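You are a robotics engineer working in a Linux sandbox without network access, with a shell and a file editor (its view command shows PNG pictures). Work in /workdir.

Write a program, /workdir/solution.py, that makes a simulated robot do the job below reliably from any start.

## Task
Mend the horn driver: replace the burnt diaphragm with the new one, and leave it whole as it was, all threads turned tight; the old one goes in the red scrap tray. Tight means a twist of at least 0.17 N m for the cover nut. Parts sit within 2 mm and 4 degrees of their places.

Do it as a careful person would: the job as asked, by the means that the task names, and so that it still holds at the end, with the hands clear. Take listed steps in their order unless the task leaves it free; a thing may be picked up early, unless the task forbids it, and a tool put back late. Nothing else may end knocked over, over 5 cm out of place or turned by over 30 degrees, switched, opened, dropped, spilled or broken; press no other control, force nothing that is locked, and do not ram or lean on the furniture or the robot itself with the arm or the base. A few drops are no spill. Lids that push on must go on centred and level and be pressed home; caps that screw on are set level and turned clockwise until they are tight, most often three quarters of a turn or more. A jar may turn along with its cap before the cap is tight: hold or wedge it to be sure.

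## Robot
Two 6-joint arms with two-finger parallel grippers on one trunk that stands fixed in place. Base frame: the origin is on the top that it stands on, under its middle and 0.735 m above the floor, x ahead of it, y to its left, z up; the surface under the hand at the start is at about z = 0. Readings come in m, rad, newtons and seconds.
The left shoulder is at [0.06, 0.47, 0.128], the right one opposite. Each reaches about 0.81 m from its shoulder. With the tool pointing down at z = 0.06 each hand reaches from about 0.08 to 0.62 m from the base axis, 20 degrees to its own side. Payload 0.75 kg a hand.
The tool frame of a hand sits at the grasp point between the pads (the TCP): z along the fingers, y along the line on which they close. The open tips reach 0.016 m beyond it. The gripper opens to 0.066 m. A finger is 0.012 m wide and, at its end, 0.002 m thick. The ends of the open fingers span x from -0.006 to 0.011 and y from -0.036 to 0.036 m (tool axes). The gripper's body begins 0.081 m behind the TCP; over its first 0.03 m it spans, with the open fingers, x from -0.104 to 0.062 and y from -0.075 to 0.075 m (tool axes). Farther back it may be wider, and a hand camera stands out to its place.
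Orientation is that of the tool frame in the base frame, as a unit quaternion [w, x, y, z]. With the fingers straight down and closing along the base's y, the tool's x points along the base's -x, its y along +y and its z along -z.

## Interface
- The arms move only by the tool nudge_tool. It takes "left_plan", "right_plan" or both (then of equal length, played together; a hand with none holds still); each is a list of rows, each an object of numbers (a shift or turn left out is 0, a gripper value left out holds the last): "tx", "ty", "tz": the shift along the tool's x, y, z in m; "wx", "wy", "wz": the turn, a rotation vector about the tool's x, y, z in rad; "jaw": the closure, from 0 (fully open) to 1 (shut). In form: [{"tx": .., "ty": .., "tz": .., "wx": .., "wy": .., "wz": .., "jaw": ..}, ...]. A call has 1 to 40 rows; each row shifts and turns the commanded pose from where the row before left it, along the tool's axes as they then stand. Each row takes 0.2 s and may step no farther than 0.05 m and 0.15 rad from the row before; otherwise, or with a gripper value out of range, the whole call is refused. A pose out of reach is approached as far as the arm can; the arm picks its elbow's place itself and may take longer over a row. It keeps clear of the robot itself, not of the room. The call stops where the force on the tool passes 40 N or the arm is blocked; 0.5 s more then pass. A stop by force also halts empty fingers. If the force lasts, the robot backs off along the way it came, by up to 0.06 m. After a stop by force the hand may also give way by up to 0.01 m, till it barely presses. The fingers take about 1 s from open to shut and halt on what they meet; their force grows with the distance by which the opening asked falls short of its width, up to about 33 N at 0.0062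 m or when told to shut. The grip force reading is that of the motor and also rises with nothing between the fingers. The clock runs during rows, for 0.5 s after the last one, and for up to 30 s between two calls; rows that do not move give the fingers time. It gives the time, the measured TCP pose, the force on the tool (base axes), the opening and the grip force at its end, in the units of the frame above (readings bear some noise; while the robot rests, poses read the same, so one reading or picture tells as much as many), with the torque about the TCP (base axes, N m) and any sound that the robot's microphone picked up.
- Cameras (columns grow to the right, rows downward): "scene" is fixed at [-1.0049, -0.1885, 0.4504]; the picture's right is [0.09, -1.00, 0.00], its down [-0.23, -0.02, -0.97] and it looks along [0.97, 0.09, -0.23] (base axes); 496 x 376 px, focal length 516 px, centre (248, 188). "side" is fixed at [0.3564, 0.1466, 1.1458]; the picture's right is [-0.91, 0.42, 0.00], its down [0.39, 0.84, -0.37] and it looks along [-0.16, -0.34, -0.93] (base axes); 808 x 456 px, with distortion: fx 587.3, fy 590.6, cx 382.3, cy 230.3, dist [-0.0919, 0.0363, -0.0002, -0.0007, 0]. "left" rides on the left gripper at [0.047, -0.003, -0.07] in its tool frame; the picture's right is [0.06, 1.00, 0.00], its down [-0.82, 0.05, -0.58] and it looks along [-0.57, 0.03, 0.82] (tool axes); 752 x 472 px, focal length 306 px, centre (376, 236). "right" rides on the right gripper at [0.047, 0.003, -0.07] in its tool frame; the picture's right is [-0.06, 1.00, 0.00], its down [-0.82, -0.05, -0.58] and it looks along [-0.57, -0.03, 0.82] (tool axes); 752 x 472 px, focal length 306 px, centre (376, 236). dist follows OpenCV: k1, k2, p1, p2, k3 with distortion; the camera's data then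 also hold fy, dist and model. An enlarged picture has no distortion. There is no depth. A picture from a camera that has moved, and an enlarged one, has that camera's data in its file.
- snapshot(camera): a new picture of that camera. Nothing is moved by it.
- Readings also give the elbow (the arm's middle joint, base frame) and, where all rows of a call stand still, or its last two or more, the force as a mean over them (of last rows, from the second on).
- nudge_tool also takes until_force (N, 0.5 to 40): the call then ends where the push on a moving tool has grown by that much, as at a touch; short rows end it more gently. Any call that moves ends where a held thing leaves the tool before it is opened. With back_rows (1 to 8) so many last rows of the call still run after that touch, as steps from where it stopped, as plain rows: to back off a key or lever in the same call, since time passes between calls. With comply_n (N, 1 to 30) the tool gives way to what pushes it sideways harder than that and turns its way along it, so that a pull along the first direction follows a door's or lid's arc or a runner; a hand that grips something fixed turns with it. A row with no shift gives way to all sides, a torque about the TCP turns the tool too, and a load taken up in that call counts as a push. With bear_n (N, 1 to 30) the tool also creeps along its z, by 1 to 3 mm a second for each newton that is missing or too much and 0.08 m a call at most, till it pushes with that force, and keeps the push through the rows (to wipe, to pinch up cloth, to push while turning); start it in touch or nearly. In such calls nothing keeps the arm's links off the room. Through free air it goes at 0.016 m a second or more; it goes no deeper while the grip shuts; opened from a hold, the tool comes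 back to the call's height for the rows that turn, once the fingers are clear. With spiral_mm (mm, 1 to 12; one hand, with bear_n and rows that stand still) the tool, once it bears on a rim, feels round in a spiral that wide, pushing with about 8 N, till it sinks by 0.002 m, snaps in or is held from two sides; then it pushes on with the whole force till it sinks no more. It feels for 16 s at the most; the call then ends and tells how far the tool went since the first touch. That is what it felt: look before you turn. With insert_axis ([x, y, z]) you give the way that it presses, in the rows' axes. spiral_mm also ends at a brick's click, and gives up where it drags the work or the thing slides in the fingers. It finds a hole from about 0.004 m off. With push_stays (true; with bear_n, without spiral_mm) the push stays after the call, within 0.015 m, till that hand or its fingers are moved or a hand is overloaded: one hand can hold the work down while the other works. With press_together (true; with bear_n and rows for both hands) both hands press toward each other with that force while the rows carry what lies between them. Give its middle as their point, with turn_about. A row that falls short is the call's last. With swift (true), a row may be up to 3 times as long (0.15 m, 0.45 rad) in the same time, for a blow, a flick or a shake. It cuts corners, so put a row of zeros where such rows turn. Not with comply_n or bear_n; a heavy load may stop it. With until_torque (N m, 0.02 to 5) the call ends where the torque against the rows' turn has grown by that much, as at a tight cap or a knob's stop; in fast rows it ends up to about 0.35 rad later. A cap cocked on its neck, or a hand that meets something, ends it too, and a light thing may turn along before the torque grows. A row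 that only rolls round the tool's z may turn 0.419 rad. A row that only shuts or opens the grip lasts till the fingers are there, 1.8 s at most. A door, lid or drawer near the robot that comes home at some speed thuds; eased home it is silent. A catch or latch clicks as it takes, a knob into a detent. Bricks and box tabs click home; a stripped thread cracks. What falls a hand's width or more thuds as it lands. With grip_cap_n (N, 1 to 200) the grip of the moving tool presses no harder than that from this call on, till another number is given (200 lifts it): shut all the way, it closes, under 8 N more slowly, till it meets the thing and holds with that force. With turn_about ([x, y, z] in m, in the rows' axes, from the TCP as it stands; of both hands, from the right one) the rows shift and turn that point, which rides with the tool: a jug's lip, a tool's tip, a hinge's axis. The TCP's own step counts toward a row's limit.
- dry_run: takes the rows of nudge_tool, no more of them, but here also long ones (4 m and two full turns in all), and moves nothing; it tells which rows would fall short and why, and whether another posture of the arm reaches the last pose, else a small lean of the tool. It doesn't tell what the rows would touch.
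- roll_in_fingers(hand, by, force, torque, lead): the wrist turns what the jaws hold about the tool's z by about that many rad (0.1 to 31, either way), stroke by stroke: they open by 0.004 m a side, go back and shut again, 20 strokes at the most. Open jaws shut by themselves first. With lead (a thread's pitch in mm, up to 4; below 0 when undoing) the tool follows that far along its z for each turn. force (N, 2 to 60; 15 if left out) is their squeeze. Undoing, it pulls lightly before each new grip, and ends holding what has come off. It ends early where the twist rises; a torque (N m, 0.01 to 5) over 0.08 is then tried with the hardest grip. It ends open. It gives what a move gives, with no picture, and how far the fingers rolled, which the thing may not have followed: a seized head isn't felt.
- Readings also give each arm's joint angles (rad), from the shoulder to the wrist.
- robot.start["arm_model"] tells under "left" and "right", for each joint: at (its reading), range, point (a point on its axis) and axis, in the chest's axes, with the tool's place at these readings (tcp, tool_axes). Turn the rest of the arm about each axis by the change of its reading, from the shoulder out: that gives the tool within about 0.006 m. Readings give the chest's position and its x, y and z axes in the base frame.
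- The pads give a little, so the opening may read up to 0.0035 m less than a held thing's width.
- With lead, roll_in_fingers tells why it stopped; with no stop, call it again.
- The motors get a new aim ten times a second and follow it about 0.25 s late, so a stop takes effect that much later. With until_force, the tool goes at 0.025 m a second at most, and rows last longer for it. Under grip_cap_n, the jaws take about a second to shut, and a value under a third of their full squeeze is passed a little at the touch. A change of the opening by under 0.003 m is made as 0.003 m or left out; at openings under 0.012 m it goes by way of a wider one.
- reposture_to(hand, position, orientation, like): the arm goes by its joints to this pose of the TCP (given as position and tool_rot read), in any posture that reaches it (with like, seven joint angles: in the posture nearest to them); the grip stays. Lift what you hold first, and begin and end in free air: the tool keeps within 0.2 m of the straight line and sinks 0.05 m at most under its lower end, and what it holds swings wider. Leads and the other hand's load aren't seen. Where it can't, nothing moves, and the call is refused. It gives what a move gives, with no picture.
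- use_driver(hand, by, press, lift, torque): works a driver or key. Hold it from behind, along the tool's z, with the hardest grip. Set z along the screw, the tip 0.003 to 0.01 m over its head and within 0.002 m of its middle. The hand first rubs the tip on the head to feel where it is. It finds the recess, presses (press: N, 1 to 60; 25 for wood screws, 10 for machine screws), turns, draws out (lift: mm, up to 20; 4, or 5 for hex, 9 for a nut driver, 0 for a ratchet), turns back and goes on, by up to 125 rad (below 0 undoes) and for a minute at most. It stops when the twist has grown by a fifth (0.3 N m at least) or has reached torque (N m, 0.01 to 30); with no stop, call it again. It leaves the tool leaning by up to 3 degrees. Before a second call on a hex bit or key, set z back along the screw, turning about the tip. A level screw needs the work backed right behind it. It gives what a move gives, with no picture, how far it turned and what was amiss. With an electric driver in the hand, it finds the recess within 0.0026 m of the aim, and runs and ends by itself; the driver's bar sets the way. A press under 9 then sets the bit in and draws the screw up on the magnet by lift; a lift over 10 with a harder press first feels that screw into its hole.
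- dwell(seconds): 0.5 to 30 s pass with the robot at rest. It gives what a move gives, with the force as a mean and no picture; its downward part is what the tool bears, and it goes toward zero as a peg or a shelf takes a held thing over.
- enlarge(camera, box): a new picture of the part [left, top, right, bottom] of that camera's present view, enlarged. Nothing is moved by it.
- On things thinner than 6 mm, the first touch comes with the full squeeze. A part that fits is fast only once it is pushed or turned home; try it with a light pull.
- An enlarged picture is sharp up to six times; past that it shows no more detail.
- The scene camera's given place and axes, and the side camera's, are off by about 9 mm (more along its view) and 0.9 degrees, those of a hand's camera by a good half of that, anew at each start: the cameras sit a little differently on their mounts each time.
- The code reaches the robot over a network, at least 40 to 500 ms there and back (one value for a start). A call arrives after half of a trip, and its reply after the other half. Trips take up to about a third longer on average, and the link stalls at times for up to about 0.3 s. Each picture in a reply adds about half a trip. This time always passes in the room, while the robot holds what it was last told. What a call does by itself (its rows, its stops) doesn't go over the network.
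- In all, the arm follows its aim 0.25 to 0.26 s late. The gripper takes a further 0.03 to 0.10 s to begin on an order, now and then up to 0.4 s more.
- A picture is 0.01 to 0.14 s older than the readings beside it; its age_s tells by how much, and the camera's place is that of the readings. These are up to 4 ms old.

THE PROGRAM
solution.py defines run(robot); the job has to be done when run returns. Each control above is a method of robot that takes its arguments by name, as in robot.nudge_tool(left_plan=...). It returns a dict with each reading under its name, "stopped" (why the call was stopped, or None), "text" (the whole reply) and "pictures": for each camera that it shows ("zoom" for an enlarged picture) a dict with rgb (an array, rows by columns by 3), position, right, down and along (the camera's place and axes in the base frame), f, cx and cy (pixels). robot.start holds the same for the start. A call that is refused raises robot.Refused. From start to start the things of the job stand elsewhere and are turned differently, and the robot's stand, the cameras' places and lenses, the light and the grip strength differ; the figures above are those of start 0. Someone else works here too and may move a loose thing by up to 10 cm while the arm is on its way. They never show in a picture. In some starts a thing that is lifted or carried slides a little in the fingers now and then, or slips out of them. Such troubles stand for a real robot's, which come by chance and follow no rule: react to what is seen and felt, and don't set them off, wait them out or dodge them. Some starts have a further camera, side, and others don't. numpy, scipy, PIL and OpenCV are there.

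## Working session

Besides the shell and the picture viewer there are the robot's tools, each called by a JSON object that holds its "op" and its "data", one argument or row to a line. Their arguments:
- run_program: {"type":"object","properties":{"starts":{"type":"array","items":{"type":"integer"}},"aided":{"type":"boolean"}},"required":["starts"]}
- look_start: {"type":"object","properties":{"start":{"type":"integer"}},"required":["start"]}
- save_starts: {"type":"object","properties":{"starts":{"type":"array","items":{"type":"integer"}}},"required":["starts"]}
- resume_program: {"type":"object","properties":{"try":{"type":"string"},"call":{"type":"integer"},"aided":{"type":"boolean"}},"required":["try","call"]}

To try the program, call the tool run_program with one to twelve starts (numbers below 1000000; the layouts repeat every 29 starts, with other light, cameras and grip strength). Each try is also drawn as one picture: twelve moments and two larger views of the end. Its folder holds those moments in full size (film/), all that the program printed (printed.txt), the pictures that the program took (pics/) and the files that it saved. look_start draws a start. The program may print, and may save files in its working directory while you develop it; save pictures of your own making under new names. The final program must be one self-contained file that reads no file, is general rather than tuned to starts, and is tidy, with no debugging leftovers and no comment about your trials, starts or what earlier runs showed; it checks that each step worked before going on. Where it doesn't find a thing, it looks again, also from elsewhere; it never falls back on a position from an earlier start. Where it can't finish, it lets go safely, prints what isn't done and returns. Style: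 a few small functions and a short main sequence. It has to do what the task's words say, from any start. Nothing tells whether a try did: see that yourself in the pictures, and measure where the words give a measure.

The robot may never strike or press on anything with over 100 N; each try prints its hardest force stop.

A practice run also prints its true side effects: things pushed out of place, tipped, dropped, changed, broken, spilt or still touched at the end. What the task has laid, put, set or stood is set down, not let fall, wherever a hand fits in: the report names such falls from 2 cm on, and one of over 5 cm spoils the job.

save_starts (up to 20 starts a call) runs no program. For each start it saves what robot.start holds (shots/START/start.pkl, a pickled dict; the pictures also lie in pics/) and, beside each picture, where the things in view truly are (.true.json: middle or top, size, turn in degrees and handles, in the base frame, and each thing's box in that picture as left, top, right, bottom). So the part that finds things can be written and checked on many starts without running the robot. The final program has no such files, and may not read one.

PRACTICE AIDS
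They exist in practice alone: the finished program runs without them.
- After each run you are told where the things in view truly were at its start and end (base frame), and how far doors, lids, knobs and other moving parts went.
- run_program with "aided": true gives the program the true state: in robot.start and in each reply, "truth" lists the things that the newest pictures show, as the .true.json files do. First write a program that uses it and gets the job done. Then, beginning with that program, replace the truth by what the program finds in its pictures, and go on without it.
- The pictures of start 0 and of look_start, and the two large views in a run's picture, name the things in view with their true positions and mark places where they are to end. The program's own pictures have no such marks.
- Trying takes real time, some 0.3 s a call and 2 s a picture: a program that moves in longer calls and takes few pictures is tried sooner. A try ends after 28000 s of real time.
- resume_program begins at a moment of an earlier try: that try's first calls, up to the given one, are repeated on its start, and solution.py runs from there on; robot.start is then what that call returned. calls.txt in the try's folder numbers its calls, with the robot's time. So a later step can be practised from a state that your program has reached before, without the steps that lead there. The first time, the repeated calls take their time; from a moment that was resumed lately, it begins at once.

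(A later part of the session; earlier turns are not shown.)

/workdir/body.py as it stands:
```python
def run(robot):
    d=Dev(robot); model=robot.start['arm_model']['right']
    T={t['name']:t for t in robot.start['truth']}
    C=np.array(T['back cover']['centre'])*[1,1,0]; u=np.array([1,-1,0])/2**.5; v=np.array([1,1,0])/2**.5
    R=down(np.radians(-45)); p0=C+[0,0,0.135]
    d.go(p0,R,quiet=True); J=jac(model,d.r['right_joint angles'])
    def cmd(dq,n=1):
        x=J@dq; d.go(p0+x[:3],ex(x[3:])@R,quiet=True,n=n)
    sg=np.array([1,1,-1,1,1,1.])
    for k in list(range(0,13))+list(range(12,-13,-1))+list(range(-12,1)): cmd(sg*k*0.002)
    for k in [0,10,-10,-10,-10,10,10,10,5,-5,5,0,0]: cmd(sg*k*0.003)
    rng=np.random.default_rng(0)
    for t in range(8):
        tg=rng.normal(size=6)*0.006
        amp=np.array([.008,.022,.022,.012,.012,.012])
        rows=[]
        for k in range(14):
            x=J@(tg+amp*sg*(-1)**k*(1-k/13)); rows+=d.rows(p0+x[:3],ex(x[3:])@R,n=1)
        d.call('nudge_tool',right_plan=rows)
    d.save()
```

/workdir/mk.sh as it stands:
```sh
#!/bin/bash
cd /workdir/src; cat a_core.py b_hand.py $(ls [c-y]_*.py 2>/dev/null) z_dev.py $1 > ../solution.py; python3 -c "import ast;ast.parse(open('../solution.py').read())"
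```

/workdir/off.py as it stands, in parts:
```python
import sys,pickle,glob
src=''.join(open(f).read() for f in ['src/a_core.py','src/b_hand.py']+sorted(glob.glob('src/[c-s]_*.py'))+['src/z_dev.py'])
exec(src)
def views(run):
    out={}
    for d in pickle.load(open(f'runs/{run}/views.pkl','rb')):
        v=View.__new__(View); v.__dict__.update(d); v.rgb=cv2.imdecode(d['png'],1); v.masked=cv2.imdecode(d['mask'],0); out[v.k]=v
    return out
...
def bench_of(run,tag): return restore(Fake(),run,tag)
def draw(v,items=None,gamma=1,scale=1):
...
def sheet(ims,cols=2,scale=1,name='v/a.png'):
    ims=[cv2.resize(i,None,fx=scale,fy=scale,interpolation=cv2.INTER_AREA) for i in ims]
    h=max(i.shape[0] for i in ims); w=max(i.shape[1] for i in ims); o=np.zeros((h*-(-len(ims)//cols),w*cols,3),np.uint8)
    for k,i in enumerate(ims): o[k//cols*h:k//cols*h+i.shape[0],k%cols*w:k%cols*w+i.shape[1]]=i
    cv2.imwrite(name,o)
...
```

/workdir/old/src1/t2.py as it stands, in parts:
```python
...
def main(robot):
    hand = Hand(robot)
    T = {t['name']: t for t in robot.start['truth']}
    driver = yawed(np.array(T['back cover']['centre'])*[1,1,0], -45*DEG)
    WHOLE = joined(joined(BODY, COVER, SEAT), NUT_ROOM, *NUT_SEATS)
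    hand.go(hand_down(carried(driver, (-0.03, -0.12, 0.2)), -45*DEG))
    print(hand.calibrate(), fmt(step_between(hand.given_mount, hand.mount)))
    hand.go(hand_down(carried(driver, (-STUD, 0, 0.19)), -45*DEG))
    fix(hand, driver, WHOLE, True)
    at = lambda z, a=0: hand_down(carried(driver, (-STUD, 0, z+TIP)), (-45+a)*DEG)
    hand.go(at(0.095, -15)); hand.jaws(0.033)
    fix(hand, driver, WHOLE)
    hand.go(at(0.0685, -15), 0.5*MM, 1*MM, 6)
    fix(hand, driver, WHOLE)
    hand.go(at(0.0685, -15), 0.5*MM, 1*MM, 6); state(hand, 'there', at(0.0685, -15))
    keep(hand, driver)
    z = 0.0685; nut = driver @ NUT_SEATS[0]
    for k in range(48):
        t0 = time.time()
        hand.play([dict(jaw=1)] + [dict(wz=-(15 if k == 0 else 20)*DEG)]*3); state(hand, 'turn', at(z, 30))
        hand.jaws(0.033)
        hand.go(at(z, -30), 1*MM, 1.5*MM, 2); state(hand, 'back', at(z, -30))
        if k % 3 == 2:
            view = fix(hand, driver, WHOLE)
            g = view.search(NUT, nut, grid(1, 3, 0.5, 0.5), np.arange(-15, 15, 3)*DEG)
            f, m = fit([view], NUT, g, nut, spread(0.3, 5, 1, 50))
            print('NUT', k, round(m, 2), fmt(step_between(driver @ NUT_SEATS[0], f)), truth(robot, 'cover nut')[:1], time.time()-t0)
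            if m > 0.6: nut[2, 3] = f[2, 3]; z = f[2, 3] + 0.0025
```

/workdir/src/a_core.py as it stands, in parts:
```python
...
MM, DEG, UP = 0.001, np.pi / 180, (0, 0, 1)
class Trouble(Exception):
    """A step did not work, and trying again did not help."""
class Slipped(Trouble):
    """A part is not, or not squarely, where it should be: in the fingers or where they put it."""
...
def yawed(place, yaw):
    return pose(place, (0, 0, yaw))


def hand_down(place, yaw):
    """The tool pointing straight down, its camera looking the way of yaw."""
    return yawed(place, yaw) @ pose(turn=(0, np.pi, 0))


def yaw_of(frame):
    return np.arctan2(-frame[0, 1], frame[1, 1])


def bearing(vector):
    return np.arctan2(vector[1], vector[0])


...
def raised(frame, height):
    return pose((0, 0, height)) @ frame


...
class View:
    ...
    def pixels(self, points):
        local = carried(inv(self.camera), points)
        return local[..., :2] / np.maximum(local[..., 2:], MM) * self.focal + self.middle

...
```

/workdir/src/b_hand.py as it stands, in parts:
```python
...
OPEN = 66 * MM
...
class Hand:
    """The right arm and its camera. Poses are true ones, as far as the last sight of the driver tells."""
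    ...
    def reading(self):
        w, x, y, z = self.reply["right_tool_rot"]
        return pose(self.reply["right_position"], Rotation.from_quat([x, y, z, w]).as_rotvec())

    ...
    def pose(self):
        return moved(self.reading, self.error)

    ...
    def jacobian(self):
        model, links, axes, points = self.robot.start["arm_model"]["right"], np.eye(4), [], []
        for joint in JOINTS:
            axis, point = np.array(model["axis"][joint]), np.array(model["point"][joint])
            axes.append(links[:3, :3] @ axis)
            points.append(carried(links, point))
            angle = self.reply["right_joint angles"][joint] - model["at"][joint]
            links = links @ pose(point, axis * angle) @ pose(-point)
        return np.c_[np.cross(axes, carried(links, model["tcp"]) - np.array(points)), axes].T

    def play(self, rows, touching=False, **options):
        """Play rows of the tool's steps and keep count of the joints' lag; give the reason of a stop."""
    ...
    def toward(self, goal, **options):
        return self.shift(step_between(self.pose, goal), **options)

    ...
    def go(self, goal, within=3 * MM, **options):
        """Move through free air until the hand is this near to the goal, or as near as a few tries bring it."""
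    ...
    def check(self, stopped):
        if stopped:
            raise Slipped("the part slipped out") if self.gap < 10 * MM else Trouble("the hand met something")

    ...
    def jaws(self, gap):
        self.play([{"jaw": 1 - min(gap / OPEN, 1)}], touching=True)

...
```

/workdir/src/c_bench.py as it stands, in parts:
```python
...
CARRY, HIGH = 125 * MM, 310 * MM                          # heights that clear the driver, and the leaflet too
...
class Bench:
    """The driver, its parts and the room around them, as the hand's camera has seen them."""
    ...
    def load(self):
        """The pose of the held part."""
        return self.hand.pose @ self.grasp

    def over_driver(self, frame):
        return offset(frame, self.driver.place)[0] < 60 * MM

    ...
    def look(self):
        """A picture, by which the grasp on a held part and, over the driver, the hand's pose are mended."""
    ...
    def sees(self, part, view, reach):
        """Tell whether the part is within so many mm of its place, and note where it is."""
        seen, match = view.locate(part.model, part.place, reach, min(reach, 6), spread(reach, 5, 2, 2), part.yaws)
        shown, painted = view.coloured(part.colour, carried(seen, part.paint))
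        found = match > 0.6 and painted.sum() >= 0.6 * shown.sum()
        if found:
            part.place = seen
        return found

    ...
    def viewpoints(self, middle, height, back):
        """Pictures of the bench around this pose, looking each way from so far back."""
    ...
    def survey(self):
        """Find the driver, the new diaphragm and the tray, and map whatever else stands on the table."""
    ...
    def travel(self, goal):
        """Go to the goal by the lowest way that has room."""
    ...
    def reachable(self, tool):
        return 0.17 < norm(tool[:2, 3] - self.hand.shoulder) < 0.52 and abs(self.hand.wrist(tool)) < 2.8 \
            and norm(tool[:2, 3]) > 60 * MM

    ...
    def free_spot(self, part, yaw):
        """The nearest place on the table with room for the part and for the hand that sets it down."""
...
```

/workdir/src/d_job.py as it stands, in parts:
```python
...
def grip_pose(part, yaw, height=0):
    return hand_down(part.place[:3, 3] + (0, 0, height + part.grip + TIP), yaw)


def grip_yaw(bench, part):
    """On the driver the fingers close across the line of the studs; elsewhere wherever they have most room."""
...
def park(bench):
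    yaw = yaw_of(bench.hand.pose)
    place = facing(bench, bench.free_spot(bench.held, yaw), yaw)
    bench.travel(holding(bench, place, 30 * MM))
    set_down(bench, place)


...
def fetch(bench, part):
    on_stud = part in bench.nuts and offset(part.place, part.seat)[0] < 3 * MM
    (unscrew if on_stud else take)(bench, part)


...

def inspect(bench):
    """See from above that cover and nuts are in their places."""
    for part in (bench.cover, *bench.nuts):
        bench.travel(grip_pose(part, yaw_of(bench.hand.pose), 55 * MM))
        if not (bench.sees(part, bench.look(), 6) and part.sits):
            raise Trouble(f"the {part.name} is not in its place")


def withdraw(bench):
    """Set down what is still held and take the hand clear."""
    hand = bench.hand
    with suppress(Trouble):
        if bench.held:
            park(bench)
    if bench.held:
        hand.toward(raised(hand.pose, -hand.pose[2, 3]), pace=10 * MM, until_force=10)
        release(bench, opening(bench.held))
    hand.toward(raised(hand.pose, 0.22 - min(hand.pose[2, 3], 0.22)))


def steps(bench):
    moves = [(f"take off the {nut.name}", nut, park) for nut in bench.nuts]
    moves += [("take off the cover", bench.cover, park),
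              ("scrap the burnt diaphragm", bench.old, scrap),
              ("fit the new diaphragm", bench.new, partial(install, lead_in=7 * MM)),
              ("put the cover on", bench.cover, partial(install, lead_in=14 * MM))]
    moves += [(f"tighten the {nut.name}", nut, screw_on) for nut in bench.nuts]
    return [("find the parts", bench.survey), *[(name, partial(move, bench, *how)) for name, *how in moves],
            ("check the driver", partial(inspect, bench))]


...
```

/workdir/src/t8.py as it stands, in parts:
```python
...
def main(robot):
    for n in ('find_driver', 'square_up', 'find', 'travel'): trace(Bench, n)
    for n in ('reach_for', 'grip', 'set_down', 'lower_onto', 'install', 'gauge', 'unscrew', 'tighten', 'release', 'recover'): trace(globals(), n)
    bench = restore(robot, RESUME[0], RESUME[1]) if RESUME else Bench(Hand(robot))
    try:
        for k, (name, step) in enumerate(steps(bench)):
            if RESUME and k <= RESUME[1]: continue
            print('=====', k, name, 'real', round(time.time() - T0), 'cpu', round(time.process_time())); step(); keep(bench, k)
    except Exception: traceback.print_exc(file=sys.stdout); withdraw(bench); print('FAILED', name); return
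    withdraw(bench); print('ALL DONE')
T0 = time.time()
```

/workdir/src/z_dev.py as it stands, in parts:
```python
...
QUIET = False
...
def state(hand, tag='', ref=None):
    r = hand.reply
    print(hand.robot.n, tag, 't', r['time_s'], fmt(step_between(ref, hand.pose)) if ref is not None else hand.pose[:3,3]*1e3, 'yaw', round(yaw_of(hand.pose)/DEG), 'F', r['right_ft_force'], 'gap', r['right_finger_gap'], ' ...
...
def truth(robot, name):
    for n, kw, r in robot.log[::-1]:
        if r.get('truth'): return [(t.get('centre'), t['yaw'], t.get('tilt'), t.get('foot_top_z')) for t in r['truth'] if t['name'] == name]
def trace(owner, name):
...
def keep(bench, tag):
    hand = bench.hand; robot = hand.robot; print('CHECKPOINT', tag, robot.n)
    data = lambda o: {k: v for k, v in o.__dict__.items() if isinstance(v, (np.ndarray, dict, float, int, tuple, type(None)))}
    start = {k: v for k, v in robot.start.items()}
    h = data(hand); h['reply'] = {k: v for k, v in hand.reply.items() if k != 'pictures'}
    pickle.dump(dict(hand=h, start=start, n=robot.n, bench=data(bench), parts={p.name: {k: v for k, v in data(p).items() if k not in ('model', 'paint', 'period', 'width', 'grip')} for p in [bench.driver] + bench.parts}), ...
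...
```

```bash
cd /workdir && rm -rf old/src3 && cp -r src old/src3 && python3 - <<'E'
import re
def sub(f,a,b):
    s=open(f).read(); assert a in s,(f,a); open(f,'w').write(s.replace(a,b))
sub('src/b_hand.py','''raise Slipped("the part slipped out") if self.gap < 10 * MM else Trouble("the hand met something")''',
 '''raise Slipped("the part slipped out") if "left the tool" in stopped else Trouble("the hand met something")''')
s=open('src/d_job.py').read()
i=s.index('def inspect(bench)'); j=s.index('def withdraw')
s=s[:i]+s[j:]
s=s.replace('''*[(name, partial(move, bench, *how)) for name, *how in moves],
            ("check the driver", partial(inspect, bench))]''','''*[(name, partial(move, bench, *how)) for name, *how in moves]]''')
open('src/d_job.py','w').write(s)
sub('src/c_bench.py','found = match > 0.6 and','found = match > (0.5 if part is self.cover else 0.6) and')
E
cat > src/t10.py <<'E'
import random
def true_of(hand, part):
    name = {'cover': 'back cover', 'first nut': 'cover nut', 'second nut': 'cover nut'}.get(part.name, part.name)
    T = hand.robot.snapshot(camera='right').get('truth') or []
    return [(t['centre'], t['yaw'], t['tilt'], t['foot_top_z']) for t in T if t['name'] == name]
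def drop(bench, part, tilted):
    hand = bench.hand; d = bench.driver.place[:3, 3]
    spot = bench.free_spot(part, yaw_of(hand.pose)) if bench.over_driver(hand.pose) else np.r_[hand.pose[:2, 3], 0]
    share = random.choice([1, 1, random.random(), random.random() * 0.4]) if not tilted else 1
    p = d + share * (spot - d); p[2] = random.uniform(0.115, 0.13) if share < 1 else random.uniform(0.06, 0.13)
    yaw = yaw_of(hand.pose)
    if tilted:
        yaw = bearing(p[:2] - hand.shoulder) + random.choice([-1, 1]) * np.pi / 2; p[2] = 0.16
        hand.travel(hand_down(p, yaw), 0.16); lean = random.choice([-1, 1]) * random.uniform(55, 80) * DEG
        goal = hand.pose @ pose(turn=(0, lean, 0)); hand.go(goal); state(hand, f'tilted {lean/DEG:.0f}', goal); print(hand.reply['right_joint angles'])
        hand.jaws(OPEN); bench.held = None; hand.go(hand_down(p, yaw))
    else:
        s = random.choice([-1, 1]); start = hand_down(p, yaw) @ pose((-s * 0.04, 0, 0))
        hand.travel(start, max(CARRY, p[2]))
        hand.play([{'tx': s * 0.02}, {'tx': s * 0.045}, {'tx': s * 0.04, 'jaw': 0}, {'tx': s * 0.005}, {}, {}]); bench.held = None
    hand.toward(raised(hand.pose, 0.18 - hand.pose[2, 3])); hand.robot.dwell(seconds=2)
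    return p, share
def where(bench, part, known):
    hand = bench.hand
    for attempt in range(7):
        cand = [t for t in true_of(hand, part) if all(norm(np.array(t[0]) - k) > 0.006 for k in known)]
        if cand: return cand[0]
        yaw = attempt * 60 * DEG; goal = hand_down((0.15, -0.2, HIGH), yaw)
        if bench.reachable(goal): hand.travel(goal, HIGH)
def main(robot):
    global QUIET; QUIET = True
    random.seed(int(abs(robot.start['right_position'][0] * 1e4 + robot.start['right_position'][1] * 1e7)))
    bench = Bench(Hand(robot)); hand = bench.hand; bench.survey(); keep(bench, 0); n = 0
    for part, count in ((bench.nuts[0], 4), (bench.nuts[1], 4), (bench.cover, 5), (bench.old, 3), (bench.new, 4)):
        try:
            known = []
            for i in range(count):
                fetch(bench, part)
                if part in bench.nuts and not known:
                    other = bench.nuts[1 - bench.nuts.index(part)]
                    known = [np.array(OTHER) if part is bench.nuts[1] else min((np.array(t[0]) for t in true_of(hand, part)), key=lambda c: norm(c[:2] - other.place[:2, 3]))]
                if i == 0 and random.random() < 0.6: park(bench); fetch(bench, part)
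                tilted = i == count - 1
                p, share = drop(bench, part, tilted); t = where(bench, part, known); n += 1
                print('DROP', n, robot.n, part.name, 'tilted' if tilted else 'flat', round(share, 2), p * 1e3, '->', t)
                if t is None: break
                if part is bench.nuts[0]: OTHER = t[0]
                part.place = yawed((t[0][0], t[0][1], t[3][0]), t[1] * DEG); keep(bench, n)
                plain = t[2] < 4
                for k, view in zip(range(1 if plain else 3), bench.viewpoints(part.place, 0.18, 0.07)): pass
                if not plain:
                    y = grip_yaw(bench, part); bench.travel(grip_pose(part, y, 55 * MM)); hand.look(); keep(bench, n); break
        except Exception:
            traceback.print_exc(file=sys.stdout); bench.held = None; hand.jaws(OPEN); hand.toward(raised(hand.pose, 0.2 - hand.pose[2, 3]))
        if part is not bench.old and part is not bench.new and bench.over_driver(part.place) and part.place[2, 3] > 0.04: print('blocked'); 
    print('ALL DONE')
E
./mk.sh t10.py
```

```text
(no output)
```

{"op": "run_program", "data": {
  "starts": [8,9,11,12,13,14,15,16,17,19,20,21],
  "aided": true
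}}

```text
start 8: the program ran to its end; ended at 1003 s after 586 calls; force stops 0; side effects: none; picture: runs/022_start8/film.png
truly, at the start (base frame, m): new diaphragm middle [0.118, -0.027, 0.011], turned -136.0 degrees; back cover middle [0.216, -0.145, 0.073], turned -45.0 degrees; cover nut middle [0.185, -0.114, 0.072], turned -45.0 degrees; cover nut middle [0.247, -0.176, 0.072], turned -45.0 degrees; red scrap tray top [0.364, -0.308, 0.004], turned -45.0 degrees; red scrap tray middle [0.364, -0.308, 0.015], turned -45.0 degrees; leaflet middle [0.356, 0.068, 0.133], turned -49.0 degrees
truly, at the end (base frame, m): new diaphragm middle [0.114, -0.062, 0.011], turned -62.0 degrees; back cover middle [0.054, -0.172, 0.013], turned -84.0 degrees; cover nut middle [0.327, -0.098, 0.007], turned -148.0 degrees; cover nut middle [0.252, -0.146, 0.068], turned -20.0 degrees; burnt diaphragm middle [0.216, -0.144, 0.064], turned -46.0 degrees; red scrap tray top [0.364, -0.308, 0.004], turned -45.0 degrees; leaflet middle [0.356, 0.068, 0.133], turned -49.0 degrees; red scrap tray middle [0.364, -0.308, 0.015], turned -45.0 degrees
  ! 149 None ['heard: thud'] [-5.1, -5.1, -2.3] 0.0655
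  ! 178 None ['heard: thud'] [-1.4, -5.0, 0.1] 0.0659
  ! 367 None ['heard: thud'] [1.1, -5.5, -1.6] 0.0659
ALL DONE

start 9: the program ran to its end; ended at 806 s after 401 calls; force stops 0; side effects: none; picture: runs/022_start9/film.png
truly, at the start (base frame, m): new diaphragm middle [0.132, -0.044, 0.011], turned 147.0 degrees; back cover middle [0.216, -0.145, 0.073], turned -45.0 degrees; cover nut middle [0.185, -0.114, 0.072], turned -45.0 degrees; cover nut middle [0.247, -0.176, 0.072], turned -45.0 degrees; red scrap tray top [0.364, -0.308, 0.004], turned -45.0 degrees; red scrap tray middle [0.364, -0.308, 0.015], turned -45.0 degrees
truly, at the end (base frame, m): new diaphragm middle [0.095, 0.041, 0.011], turned -80.0 degrees; back cover middle [0.144, -0.258, 0.013], turned 176.0 degrees; cover nut middle [0.114, -0.084, 0.007], turned -47.0 degrees; cover nut middle [0.218, -0.187, 0.072], turned -6.0 degrees; burnt diaphragm middle [0.219, -0.149, 0.068], turned 126.0 degrees; red scrap tray top [0.364, -0.308, 0.004], turned -45.0 degrees; leaflet middle [0.361, 0.002, 0.133], turned -36.0 degrees; red scrap tray middle [0.364, -0.308, 0.015], turned -45.0 degrees
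  ! 267 None ['heard: thud'] [1.7, 3.7, 0.6] 0.066
ALL DONE

start 11: the program ran to its end; ended at 889 s after 458 calls; force stops 0; side effects: none; picture: runs/022_start11/film.png
truly, at the start (base frame, m): new diaphragm middle [0.109, -0.049, 0.011], turned -87.0 degrees; back cover middle [0.216, -0.145, 0.073], turned -45.0 degrees; cover nut middle [0.185, -0.114, 0.072], turned -45.0 degrees; cover nut middle [0.247, -0.176, 0.072], turned -45.0 degrees; red scrap tray top [0.364, -0.308, 0.004], turned -45.0 degrees; red scrap tray middle [0.364, -0.308, 0.015], turned -45.0 degrees; leaflet middle [0.378, -0.054, 0.133], turned -44.0 degrees
truly, at the end (base frame, m): new diaphragm middle [0.136, -0.006, 0.011], turned -89.0 degrees; back cover middle [-0.023, -0.139, 0.013], turned -95.0 degrees; cover nut middle [0.075, -0.072, 0.007], turned 110.0 degrees; cover nut middle [0.138, -0.2, 0.007], turned -152.0 degrees; burnt diaphragm middle [0.054, -0.2, 0.011], turned -15.0 degrees; red scrap tray top [0.364, -0.308, 0.004], turned -45.0 degrees; leaflet middle [0.402, -0.052, 0.133], turned -48.0 degrees; red scrap tray middle [0.364, -0.308, 0.015], turned -45.0 degrees
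  ! 145 None ['heard: thud'] [0.4, -7.3, -1.2] 0.0657
  ! 174 None ['heard: thud'] [0.9, 0.7, 0.7] 0.0657
  ! 301 None ['heard: thud'] [0.2, -5.9, -1.8] 0.0659
  ! 392 None ['heard: thud'] [-1.9, -7.3, -2.6] 0.0657
ALL DONE

start 12: the program ran to its end; ended at 748 s after 395 calls; force stops 0; side effects: hd burnt was dropped, not set down; picture: runs/022_start12/film.png
truly, at the start (base frame, m): new diaphragm middle [0.044, -0.125, 0.011], turned -153.0 degrees; back cover middle [0.145, -0.074, 0.073], turned -45.0 degrees; cover nut middle [0.114, -0.043, 0.072], turned -45.0 degrees; cover nut middle [0.176, -0.105, 0.072], turned -45.0 degrees; red scrap tray top [0.293, -0.237, 0.004], turned -45.0 degrees; red scrap tray middle [0.293, -0.237, 0.015], turned -45.0 degrees; leaflet middle [0.398, 0.01, 0.133], turned -33.0 degrees
truly, at the end (base frame, m): new diaphragm middle [0.172, -0.089, 0.078], turned -126.0 degrees; back cover middle [0.09, -0.246, 0.013], turned -47.0 degrees; cover nut middle [0.174, 0.032, 0.012], turned -5.0 degrees; cover nut middle [0.151, -0.211, 0.007], turned 3.0 degrees; burnt diaphragm middle [-0.188, -0.193, 0.011], turned 39.0 degrees; red scrap tray top [0.293, -0.237, 0.004], turned -45.0 degrees; red scrap tray middle [0.293, -0.237, 0.015], turned -45.0 degrees; leaflet middle [0.398, 0.01, 0.133], turned -33.0 degrees
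  ! 167 stopped in row 5 (right hand): the held thing left the tool; the commanded pose is now the measured one ['heard: thud'] [-0.2, 0.0, 2.6] 0.0
  ! 199 stopped in row 6 (right hand): the held thing left the tool; the commanded pose is now the measured one  [-0.2, -1.8, -0.3] 0.0
  ! 218 None ['heard: thud'] [-0.6, 5.3, -0.1] 0.0659
  ! 269 None ['heard: thud'] [1.7, 5.0, 0.3] 0.0659
ALL DONE

start 13: the program ran to its end; ended at 753 s after 395 calls; force stops 0; side effects: hd burnt was dropped, not set down; picture: runs/022_start13/film.png
truly, at the start (base frame, m): new diaphragm middle [0.12, -0.029, 0.011], turned -67.0 degrees; back cover middle [0.216, -0.145, 0.073], turned -45.0 degrees; cover nut middle [0.185, -0.114, 0.072], turned -45.0 degrees; cover nut middle [0.247, -0.176, 0.072], turned -45.0 degrees; red scrap tray top [0.364, -0.308, 0.004], turned -45.0 degrees; red scrap tray middle [0.364, -0.308, 0.015], turned -45.0 degrees; leaflet middle [0.316, 0.092, 0.133], turned -58.0 degrees
truly, at the end (base frame, m): new diaphragm middle [0.133, -0.081, 0.013], turned -76.0 degrees; back cover middle [0.149, -0.291, 0.013], turned -10.0 degrees; cover nut middle [0.072, -0.195, 0.007], turned -24.0 degrees; cover nut middle [0.244, -0.258, 0.007], turned -112.0 degrees; burnt diaphragm middle [0.053, -0.126, 0.011], turned -102.0 degrees; red scrap tray top [0.364, -0.308, 0.004], turned -45.0 degrees; leaflet middle [0.316, 0.092, 0.133], turned -58.0 degrees; red scrap tray middle [0.364, -0.308, 0.015], turned -45.0 degrees
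  ! 98 None ['heard: thud'] [1.3, -4.8, -2.0] 0.0655
  ! 381 None ['heard: thud'] [1.9, 5.6, -0.5] 0.0659
ALL DONE

start 14: the program ran to its end; ended at 1078 s after 494 calls; force stops 1, the hardest at 53 N; side effects: hd burnt was dropped, not set down; picture: runs/022_start14/film.png
truly, at the start (base frame, m): new diaphragm middle [0.089, -0.228, 0.011], turned -108.0 degrees; back cover middle [0.145, -0.074, 0.073], turned -45.0 degrees; cover nut middle [0.114, -0.043, 0.072], turned -45.0 degrees; cover nut middle [0.176, -0.105, 0.072], turned -45.0 degrees; red scrap tray top [0.293, -0.237, 0.004], turned -45.0 degrees; red scrap tray middle [0.293, -0.237, 0.015], turned -45.0 degrees
truly, at the end (base frame, m): new diaphragm middle [0.156, -0.347, 0.011], turned -135.0 degrees; back cover middle [0.098, -0.242, 0.013], turned -99.0 degrees; cover nut middle [0.021, -0.098, 0.012], turned 88.0 degrees; cover nut middle [0.099, -0.14, 0.007], turned -95.0 degrees; burnt diaphragm middle [-0.195, -0.195, 0.011], turned -136.0 degrees; red scrap tray top [0.293, -0.237, 0.004], turned -45.0 degrees; red scrap tray middle [0.293, -0.237, 0.015], turned -45.0 degrees; leaflet middle [0.289, 0.073, 0.133], turned -44.0 degrees
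  ! 103 None ['heard: thud'] [0.9, -4.9, -1.3] 0.0659
  ! 254 stopped in row 5 (right hand): the force on the tool passed its limit at 53 N (the readings are from after the stop); the commanded pose is no
  ! 273 None ['heard: thud'] [-0.3, 4.6, 0.4] 0.0659
  ! 404 None ['heard: thud'] [-0.7, 1.1, -0.2] 0.0659
ALL DONE

start 15: the program ran to its end; ended at 1002 s after 476 calls; force stops 0; side effects: hd burnt was dropped, not set down; picture: runs/022_start15/film.png
truly, at the start (base frame, m): new diaphragm middle [0.069, -0.112, 0.011], turned 42.0 degrees; back cover middle [0.216, -0.145, 0.073], turned -45.0 degrees; cover nut middle [0.185, -0.114, 0.072], turned -45.0 degrees; cover nut middle [0.247, -0.176, 0.072], turned -45.0 degrees; red scrap tray top [0.364, -0.308, 0.004], turned -45.0 degrees; red scrap tray middle [0.364, -0.308, 0.015], turned -45.0 degrees
truly, at the end (base frame, m): new diaphragm middle [0.184, -0.138, 0.074], turned 28.0 degrees; back cover middle [-0.135, -0.207, 0.013], turned 23.0 degrees; cover nut middle [0.188, -0.001, 0.012], turned 164.0 degrees; cover nut middle [0.241, -0.328, 0.007], turned 11.0 degrees; burnt diaphragm middle [0.013, -0.22, 0.011], turned -39.0 degrees; red scrap tray top [0.364, -0.308, 0.004], turned -45.0 degrees; leaflet middle [0.369, -0.014, 0.133], turned -40.0 degrees; red scrap tray middle [0.364, -0.308, 0.015], turned -45.0 degrees
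  ! 284 None ['heard: thud'] [1.4, -4.5, -1.4] 0.066
  ! 355 None ['heard: thud'] [0.2, 0.4, 0.4] 0.066
  ! 430 None ['heard: thud'] [0.6, 1.0, 1.5] 0.066
ALL DONE

start 16: the program ran to its end; ended at 806 s after 356 calls; force stops 0; side effects: hd burnt was dropped, not set down; picture: runs/022_start16/film.png
truly, at the start (base frame, m): new diaphragm middle [0.095, -0.182, 0.011], turned 78.0 degrees; back cover middle [0.145, -0.074, 0.073], turned -45.0 degrees; cover nut middle [0.114, -0.043, 0.072], turned -45.0 degrees; cover nut middle [0.176, -0.105, 0.072], turned -45.0 degrees; red scrap tray top [0.293, -0.237, 0.004], turned -45.0 degrees; red scrap tray middle [0.293, -0.237, 0.015], turned -45.0 degrees; leaflet middle [0.352, 0.025, 0.133], turned -38.0 degrees
truly, at the end (base frame, m): new diaphragm middle [0.109, -0.234, 0.011], turned 13.0 degrees; back cover middle [-0.026, -0.119, 0.028], turned -101.0 degrees; cover nut middle [-0.004, -0.139, 0.007], turned -12.0 degrees; cover nut middle [0.172, -0.17, 0.007], turned -1.0 degrees; burnt diaphragm middle [0.138, -0.181, 0.011], turned 48.0 degrees; red scrap tray top [0.293, -0.237, 0.004], turned -45.0 degrees; red scrap tray middle [0.293, -0.237, 0.015], turned -45.0 degrees; leaflet middle [0.352, 0.025, 0.133], turned -38.0 degrees
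ALL DONE

start 17: the program ran to its end; ended at 910 s after 513 calls; force stops 0; side effects: hd burnt was dropped, not set down; picture: runs/022_start17/film.png
truly, at the start (base frame, m): new diaphragm middle [0.102, -0.042, 0.011], turned -10.0 degrees; back cover middle [0.216, -0.145, 0.073], turned -45.0 degrees; cover nut middle [0.185, -0.114, 0.072], turned -45.0 degrees; cover nut middle [0.247, -0.176, 0.072], turned -45.0 degrees; red scrap tray top [0.364, -0.308, 0.004], turned -45.0 degrees; red scrap tray middle [0.364, -0.308, 0.015], turned -45.0 degrees
truly, at the end (base frame, m): new diaphragm middle [0.191, -0.258, 0.011], turned -96.0 degrees; back cover middle [0.045, -0.324, 0.013], turned 43.0 degrees; cover nut middle [0.177, -0.132, 0.067], turned 31.0 degrees; cover nut middle [0.017, -0.245, 0.007], turned 0.0 degrees; burnt diaphragm middle [-0.078, -0.142, 0.011], turned -175.0 degrees; red scrap tray top [0.364, -0.308, 0.004], turned -45.0 degrees; red scrap tray middle [0.364, -0.308, 0.015], turned -45.0 degrees; leaflet middle [0.334, 0.018, 0.133], turned -39.0 degrees
  ! 116 None ['heard: thud'] [-0.6, 6.7, 0.3] 0.0661
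  ! 292 None ['heard: thud'] [-1.1, -0.5, 0.9] 0.0658
  ! 461 None ['heard: thud'] [-1.2, -1.1, 0.8] 0.0658
ALL DONE

start 19: the program ran to its end; ended at 707 s after 365 calls; force stops 0; side effects: hd new on the floor; hd cover is still touched; hd burnt was dropped, not set down; picture: runs/022_start19/film.png
truly, at the start (base frame, m): new diaphragm middle [0.019, -0.139, 0.011], turned -87.0 degrees; back cover middle [0.216, -0.145, 0.073], turned -45.0 degrees; cover nut middle [0.185, -0.114, 0.072], turned -45.0 degrees; cover nut middle [0.247, -0.176, 0.072], turned -45.0 degrees; red scrap tray top [0.364, -0.308, 0.004], turned -45.0 degrees; red scrap tray middle [0.364, -0.308, 0.015], turned -45.0 degrees; leaflet middle [0.368, 0.003, 0.133], turned -39.0 degrees
truly, at the end (base frame, m): new diaphragm middle [-1.03, -0.284, -0.71], turned -60.0 degrees; back cover middle [0.115, -0.346, 0.03], turned -35.0 degrees; cover nut middle [0.194, -0.033, 0.007], turned -148.0 degrees; cover nut middle [0.225, -0.328, 0.007], turned 121.0 degrees; burnt diaphragm middle [0.114, -0.188, 0.011], turned 91.0 degrees; red scrap tray top [0.364, -0.308, 0.004], turned -45.0 degrees
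  ! 146 None ['heard: thud'] [-3.3, -2.4, -0.9] 0.066
  ! 254 None ['heard: thud'] [-1.0, -4.1, -1.9] 0.0658
  ! 298 None ['heard: thud'] [0.1, 0.2, 0.4] 0.0658
  ! 355 None ['heard: thud, thud'] [0.4, 0.4, -3.2] 0.0658
ALL DONE

start 20: the program ran to its end; ended at 849 s after 445 calls; force stops 0; side effects: none; picture: runs/022_start20/film.png
truly, at the start (base frame, m): new diaphragm middle [0.072, -0.187, 0.011], turned 132.0 degrees; back cover middle [0.145, -0.074, 0.073], turned -45.0 degrees; cover nut middle [0.114, -0.043, 0.072], turned -45.0 degrees; cover nut middle [0.176, -0.105, 0.072], turned -45.0 degrees; red scrap tray top [0.293, -0.237, 0.004], turned -45.0 degrees; red scrap tray middle [0.293, -0.237, 0.015], turned -45.0 degrees
truly, at the end (base frame, m): new diaphragm middle [0.107, -0.075, 0.076], turned 134.0 degrees; back cover middle [0.181, 0.023, 0.013], turned -31.0 degrees; cover nut middle [-0.035, -0.251, 0.007], turned -148.0 degrees; cover nut middle [0.227, -0.099, 0.007], turned -63.0 degrees; burnt diaphragm middle [0.145, -0.075, 0.064], turned -44.0 degrees; red scrap tray top [0.293, -0.237, 0.004], turned -45.0 degrees; red scrap tray middle [0.293, -0.237, 0.015], turned -45.0 degrees; leaflet middle [0.38, 0.04, 0.133], turned -44.0 degrees
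  ! 90 None ['heard: thud'] [1.2, -5.6, -1.5] 0.066
ALL DONE

start 21: the program ran to its end; ended at 927 s after 413 calls; force stops 0; side effects: none; picture: runs/022_start21/film.png
truly, at the start (base frame, m): new diaphragm middle [0.118, -0.049, 0.011], turned -25.0 degrees; back cover middle [0.216, -0.145, 0.073], turned -45.0 degrees; cover nut middle [0.185, -0.114, 0.072], turned -45.0 degrees; cover nut middle [0.247, -0.176, 0.072], turned -45.0 degrees; red scrap tray top [0.364, -0.308, 0.004], turned -45.0 degrees; red scrap tray middle [0.364, -0.308, 0.015], turned -45.0 degrees; leaflet middle [0.393, -0.018, 0.133], turned -30.0 degrees
truly, at the end (base frame, m): new diaphragm middle [0.098, -0.185, 0.011], turned 34.0 degrees; back cover middle [0.2, -0.151, 0.08], turned -40.0 degrees; cover nut middle [0.032, -0.166, 0.007], turned -130.0 degrees; cover nut middle [0.296, -0.08, 0.008], turned 171.0 degrees; red scrap tray top [0.364, -0.308, 0.004], turned -45.0 degrees; red scrap tray middle [0.364, -0.308, 0.015], turned -45.0 degrees; leaflet middle [0.395, -0.015, 0.133], turned -31.0 degrees
  ! 350 None ['heard: thud'] [0.0, -6.9, -1.2] 0.0657
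ALL DONE
```

```bash
cd /workdir; python3 - <<'E'
import glob,re,collections
rows=[]
for f in sorted(glob.glob('runs/022_*/trace.txt')):
    for l in open(f):
        if l.startswith('DROP'):
            m=re.match(r'DROP (\d+) (\d+) (.*) (flat|tilted) (\S+) \[(.*?)\] -> (.*)',l)
            t=eval(m[7]); p=[float(x) for x in m[6].split()]
            rows.append((m[3].replace('first ','').replace('second ',''),m[4],f.split('/')[1][9:],int(m[1]),int(m[2]),float(m[5]),p,t))
import pickle; pickle.dump(rows,open('/tmp/drops.pkl','wb'))
for name in ('nut','cover','burnt diaphragm','new diaphragm'):
  for kind in ('flat','tilted'):
    R=[r for r in rows if r[0]==name and r[1]==kind]
    print('==',name,kind,len(R),'upright',sum(1 for r in R if r[7] and r[7][2]<4))
    for r in R:
        t=r[7]
        if t is None: print('   ',r[2:6],None); continue
        d=((t[0][0]*1e3-r[6][0])**2+(t[0][1]*1e3-r[6][1])**2)**.5
        if t[2]>=4 or t[3][0]>0.001: print('   ',r[2:6],'h',r[6][2],'dist',round(d),'tilt',t[2],'z',t[3])
E
grep -h -A1 ' tilted -\?[0-9]' runs/022_*/trace.txt | cut -c1-120 | head -40; grep -hE '^[A-Za-z<_>.]*(Error|Trouble|Slipped)' runs/022_*/trace.txt | sort | uniq -c
```

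```text
== nut flat 45 upright 26
    ('11', 2, 128, 0.18) h 119.9 dist 1 tilt 0 z [0.086, 0.099]
    ('11', 5, 271, 0.35) h 125.29 dist 61 tilt 180 z [0.0, 0.013]
    ('12', 1, 83, 0.18) h 119.4 dist 10 tilt 0 z [0.086, 0.099]
    ('12', 2, 105, 0.39) h 125.95 dist 73 tilt 90 z [-0.005, 0.028]
    ('13', 2, 128, 0.23) h 128.13 dist 112 tilt 180 z [0.0, 0.013]
    ('13', 3, 211, 1.0) h 84.18 dist 27 tilt 180 z [0.0, 0.013]
    ('14', 2, 133, 1.0) h 73.49 dist 14 tilt 90 z [-0.005, 0.028]
    ('14', 3, 221, 0.09) h 128.03 dist 12 tilt 0 z [0.086, 0.099]
    ('14', 4, 243, 0.3) h 118.49 dist 5 tilt 0 z [0.06, 0.073]
    ('15', 1, 100, 0.05) h 124.56 dist 6 tilt 0 z [0.086, 0.099]
    ('15', 2, 119, 0.0) h 126.7 dist 8 tilt 0 z [0.086, 0.099]
    ('15', 3, 138, 1.0) h 125.57 dist 60 tilt 90 z [-0.005, 0.028]
    ('15', 4, 203, 1.0) h 87.6 dist 48 tilt 180 z [0.0, 0.013]
    ('16', 1, 76, 0.11) h 115.07 dist 9 tilt 0 z [0.086, 0.099]
    ('16', 2, 100, 1.0) h 84.36 dist 46 tilt 180 z [0.0, 0.013]
    ('16', 3, 166, 1.0) h 105.93 dist 189 tilt 180 z [0.0, 0.013]
    ('17', 3, 140, 0.35) h 121.98 dist 16 tilt 8 z [0.059, 0.076]
    ('17', 4, 228, 0.18) h 125.84 dist 21 tilt 0 z [0.086, 0.099]
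    ('17', 5, 250, 0.12) h 115.13 dist 9 tilt 0 z [0.086, 0.099]
    ('19', 1, 83, 0.24) h 116.41 dist 89 tilt 180 z [0.0, 0.013]
    ('19', 2, 149, 1.0) h 125.08 dist 43 tilt 180 z [0.0, 0.013]
    ('20', 1, 93, 1.0) h 128.96 dist 129 tilt 180 z [0.0, 0.013]
    ('20', 3, 221, 1.0) h 110.92 dist 55 tilt 8 z [-0.001, 0.016]
    ('21', 1, 75, 0.31) h 120.37 dist 15 tilt 0 z [0.06, 0.073]
    ('21', 2, 104, 0.2) h 117.46 dist 3 tilt 0 z [0.086, 0.099]
    ('21', 3, 123, 1.0) h 91.92 dist 49 tilt 180 z [0.0, 0.013]
    ('21', 4, 210, 0.32) h 127.2 dist 88 tilt 34 z [-0.006, 0.024]
    ('8', 5, 272, 0.23) h 126.22 dist 32 tilt 0 z [0.086, 0.099]
    ('8', 7, 317, 0.25) h 117.53 dist 21 tilt 49 z [0.054, 0.087]
    ('9', 3, 174, 1.0) h 88.16 dist 20 tilt 180 z [0.0, 0.013]
    ('9', 4, 239, 0.27) h 115.71 dist 5 tilt 90 z [0.055, 0.088]
== nut tilted 3 upright 1
    ('11', 4, 179, 1.0) h 160.0 dist 31 tilt 180 z [0.0, 0.013]
    ('8', 4, 183, 1.0) h 160.0 dist 47 tilt 180 z [0.0, 0.013]
== cover flat 21 upright 11
    ('11', 6, 304, 1.0) h 125.4 dist 106 tilt 180 z [0.0, 0.026]
    ('13', 4, 266, 0.22) h 118.4 dist 121 tilt 180 z [0.0, 0.026]
    ('14', 6, 296, 0.26) h 126.07 dist 140 tilt 180 z [0.0, 0.026]
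    ('16', 4, 226, 0.29) h 123.56 dist 131 tilt 90 z [-0.011, 0.068]
    ('17', 9, 365, 0.27) h 126.44 dist 208 tilt 180 z [0.0, 0.026]
    ('19', 4, 223, 0.16) h 120.24 dist 198 tilt 48 z [-0.01, 0.07]
    ('20', 4, 286, 0.01) h 118.09 dist 18 tilt 18 z [0.055, 0.108]
    ('21', 5, 266, 0.03) h 127.39 dist 17 tilt 14 z [0.055, 0.105]
    ('8', 11, 437, 0.35) h 125.42 dist 116 tilt 180 z [0.0, 0.026]
    ('9', 6, 300, 0.19) h 125.0 dist 107 tilt 180 z [0.0, 0.026]
== cover tilted 1 upright 1
== burnt diaphragm flat 14 upright 10
    ('11', 7, 336, 1.0) h 114.71 dist 57 tilt 180 z [0.0, 0.023]
    ('12', 4, 245, 0.16) h 119.07 dist 25 tilt 0 z [0.06, 0.083]
    ('13', 5, 328, 0.31) h 119.75 dist 118 tilt 180 z [0.0, 0.023]
    ('16', 5, 267, 0.36) h 119.61 dist 37 tilt 171 z [0.001, 0.034]
    ('17', 10, 415, 0.04) h 125.22 dist 26 tilt 0 z [0.06, 0.083]
    ('19', 6, 280, 0.32) h 117.95 dist 11 tilt 0 z [0.06, 0.083]
    ('9', 7, 359, 0.1) h 126.72 dist 24 tilt 173 z [0.053, 0.082]
== burnt diaphragm tilted 5 upright 0
    ('12', 5, 282, 1.0) h 160.0 dist 165 tilt 180 z [0.0, 0.023]
    ('14', 9, 416, 1.0) h 160.0 dist 220 tilt 180 z [0.0, 0.023]
    ('15', 12, 434, 1.0) h 160.0 dist 155 tilt 180 z [0.0, 0.023]
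    ('17', 12, 465, 1.0) h 160.0 dist 162 tilt 180 z [0.0, 0.023]
    ('19', 7, 303, 1.0) h 160.0 dist 43 tilt 180 z [0.0, 0.023]
== new diaphragm flat 21 upright 11
    ('12', 8, 384, 0.18) h 129.31 dist 37 tilt 32 z [0.05, 0.106]
    ('13', 6, 384, 1.0) h 122.15 dist 53 tilt 8 z [-0.003, 0.03]
    ('15', 13, 467, 0.1) h 118.53 dist 17 tilt 11 z [0.057, 0.092]
    ('16', 7, 343, 0.23) h 125.39 dist 127 tilt 180 z [0.0, 0.023]
    ('17', 13, 501, 0.28) h 129.52 dist 147 tilt 180 z [0.0, 0.023]
    ('19', 8, 357, 0.14) h 115.67 dist 1037 tilt 94 z [-0.741, -0.68]
    ('20', 7, 432, 0.17) h 115.61 dist 15 tilt 19 z [0.054, 0.098]
    ('21', 8, 402, 1.0) h 98.59 dist 79 tilt 180 z [0.0, 0.023]
    ('8', 13, 571, 0.25) h 122.67 dist 83 tilt 180 z [0.0, 0.023]
    ('9', 8, 394, 1.0) h 124.33 dist 97 tilt 180 z [0.0, 0.023]
== new diaphragm tilted 0 upright 0
173 tilted 74 t 353.8 [ 0.1  0.7 -0.5] mm [-0.34 -0.06  0.  ] deg yaw 173 F [0.7, 1.0, 1.5] gap 0.0223 err [ 0.98 -1.75 
[1.918, 0.436, 0.0, 1.696, -1.103, 1.773, -0.887]
--
DROP 4 179 first nut tilted 1 [104.98 -80.65 160.  ] -> ([0.075, -0.072, 0.007], 110.0, 180, [0.0, 0.013])
CHECKPOINT 4 179
--
268 tilted 56 t 572.6 [-1.4 -1.3 -0.3] mm [-0.6   0.    0.29] deg yaw 16 F [1.0, 5.7, -1.3] gap 0.0479 err [ 0.22 -0.14 
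[1.358, 0.101, 0.0, 2.0, 0.841, 1.614, 0.935]
--
DROP 5 282 burnt diaphragm tilted 1 [ -25. -170.  160.] -> ([-0.188, -0.193, 0.011], 39.0, 180, [0.0, 0.023])
CHECKPOINT 5 282
--
403 tilted 63 t 879.2 [-0.6  0.  -0.7] mm [-0.82  0.61  0.28] deg yaw 7 F [2.3, 5.9, -1.4] gap 0.0475 err [-0.52  1.6   
[1.18, 0.176, 0.0, 1.977, 0.892, 1.7, 0.846]
--
DROP 9 416 burnt diaphragm tilted 1 [  21.78 -159.    160.  ] -> ([-0.195, -0.195, 0.011], -136.0, 180, [0.0, 0.023])
CHECKPOINT 9 416
--
354 tilted 55 t 787.8 [-0.1  1.8  2.4] mm [ 0.01  0.2  -0.32] deg yaw 14 F [0.4, -0.5, 0.6] gap 0.057 err [3.37 0.33 1.0
[1.326, 0.079, 0.0, 2.012, 0.824, 1.623, 0.881]
--
DROP 9 359 cover tilted 1 [ -14.33 -178.47  160.  ] -> ([-0.135, -0.207, 0.013], 23.0, 0, [0.0, 0.026])
CHECKPOINT 9 359
--
429 tilted -68 t 920.2 [ 2.7  0.6 -0.3] mm [-0.96 -0.47  1.34] deg yaw 154 F [0.1, 0.2, 0.8] gap 0.048 err [0.27 1.37 0.
[0.344, -0.04, 0.0, 2.32, 0.757, 1.822, -2.529]
--
DROP 12 434 burnt diaphragm tilted 1 [ 149.87 -292.83  160.  ] -> ([0.013, -0.22, 0.011], -39.0, 180, [0.0, 0.023])
CHECKPOINT 12 434
--
291 tilted -73 t 599.4 [0.5 1.2 3.8] mm [-1.63 -0.69  1.41] deg yaw -174 F [1.2, 0.5, 1.8] gap 0.022 err [ 2.17 -1.43 -2
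[1.002, 0.08, 0.0, 2.197, 0.901, 1.803, -2.429]
--
DROP 7 297 second nut tilted 1 [  40.57 -224.23  160.  ] -> ([0.017, -0.245, 0.007], 0.0, 0, [0.0, 0.013])
CHECKPOINT 7 297
--
460 tilted -66 t 831.6 [-1.9 -1.1 -0.1] mm [-0.88  1.    0.43] deg yaw 176 F [2.3, 5.0, -1.3] gap 0.0476 err [ 1.29 -0.7
[0.967, 0.178, 0.0, 2.007, 0.946, 1.709, -2.32]
--
DROP 12 465 burnt diaphragm tilted 1 [  83.59 -157.69  160.  ] -> ([-0.078, -0.142, 0.011], -175.0, 180, [0.0, 0.023])
      2 <run_path>.Slipped: the part slipped out
      1 <run_path>.Trouble: the burnt diaphragm cannot be reached
      1 <run_path>.Trouble: the burnt diaphragm is not to be found
      4 <run_path>.Trouble: the hand does not get where it should
      1 <run_path>.Trouble: the hand met something
      1 <run_path>.Trouble: the new diaphragm cannot be reached
```

```bash
cd /workdir && cat > /tmp/a.py <<'E'
exec(open('off.py').read())
rows=pickle.load(open('/tmp/drops.pkl','rb'))
data=[]; cache={}
for name,kind,st,n,k,share,p,t in rows:
    if t is None or t[3][0]<-0.1: continue
    run=f'022_start{st}'
    if run not in cache: cache={run:views(run)}
    V=cache[run]; b=bench_of(run,n)
    end=[int(l.split()[2]) for l in open(f'runs/{run}/trace.txt') if l.startswith(f'CHECKPOINT {n} ')][-1]
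    ks=[kk for kk in V if kk>k and (kk<=end if t[2]>=4 else True)]
    if t[2]<4: ks=ks[:1]
    data.append(dict(name=name,run=run,n=n,ks=ks,t=t))
pickle.dump(data,open('/tmp/dropdata.pkl','wb'))
def crops(sel,out,size):
    ims=[]
    for d in sel:
        V=views(d['run'])
        for kk in d['ks'][-2:]:
            v=V[kk]; c=np.array(d['t'][0]); px=v.pixels(c); r=int(size/norm(c-v.camera[:3,3])*306*1.0)
            im=cv2.getRectSubPix(draw(v,[],gamma=0.7),(2*r,2*r),tuple(map(float,px))); im=cv2.resize(im,(260,260),interpolation=cv2.INTER_CUBIC)
            cv2.putText(im,f"{d['run'][9:]}/{kk} t{d['t'][2]}",(3,15),0,.5,(0,255,255),1); ims.append(im)
    sheet(ims,6,name=out)
crops([d for d in data if d['name']=='nut' and d['t'][2]>=4][:15],'v/a.png',0.028)
crops([d for d in data if d['name']=='cover' and d['t'][2]>=4][:9],'v/b.png',0.075)
crops([d for d in data if 'dia' in d['name'] and d['t'][2]>=4][3:18],'v/c.png',0.042)
E
python3 /tmp/a.py
```

```text
(no output)
```

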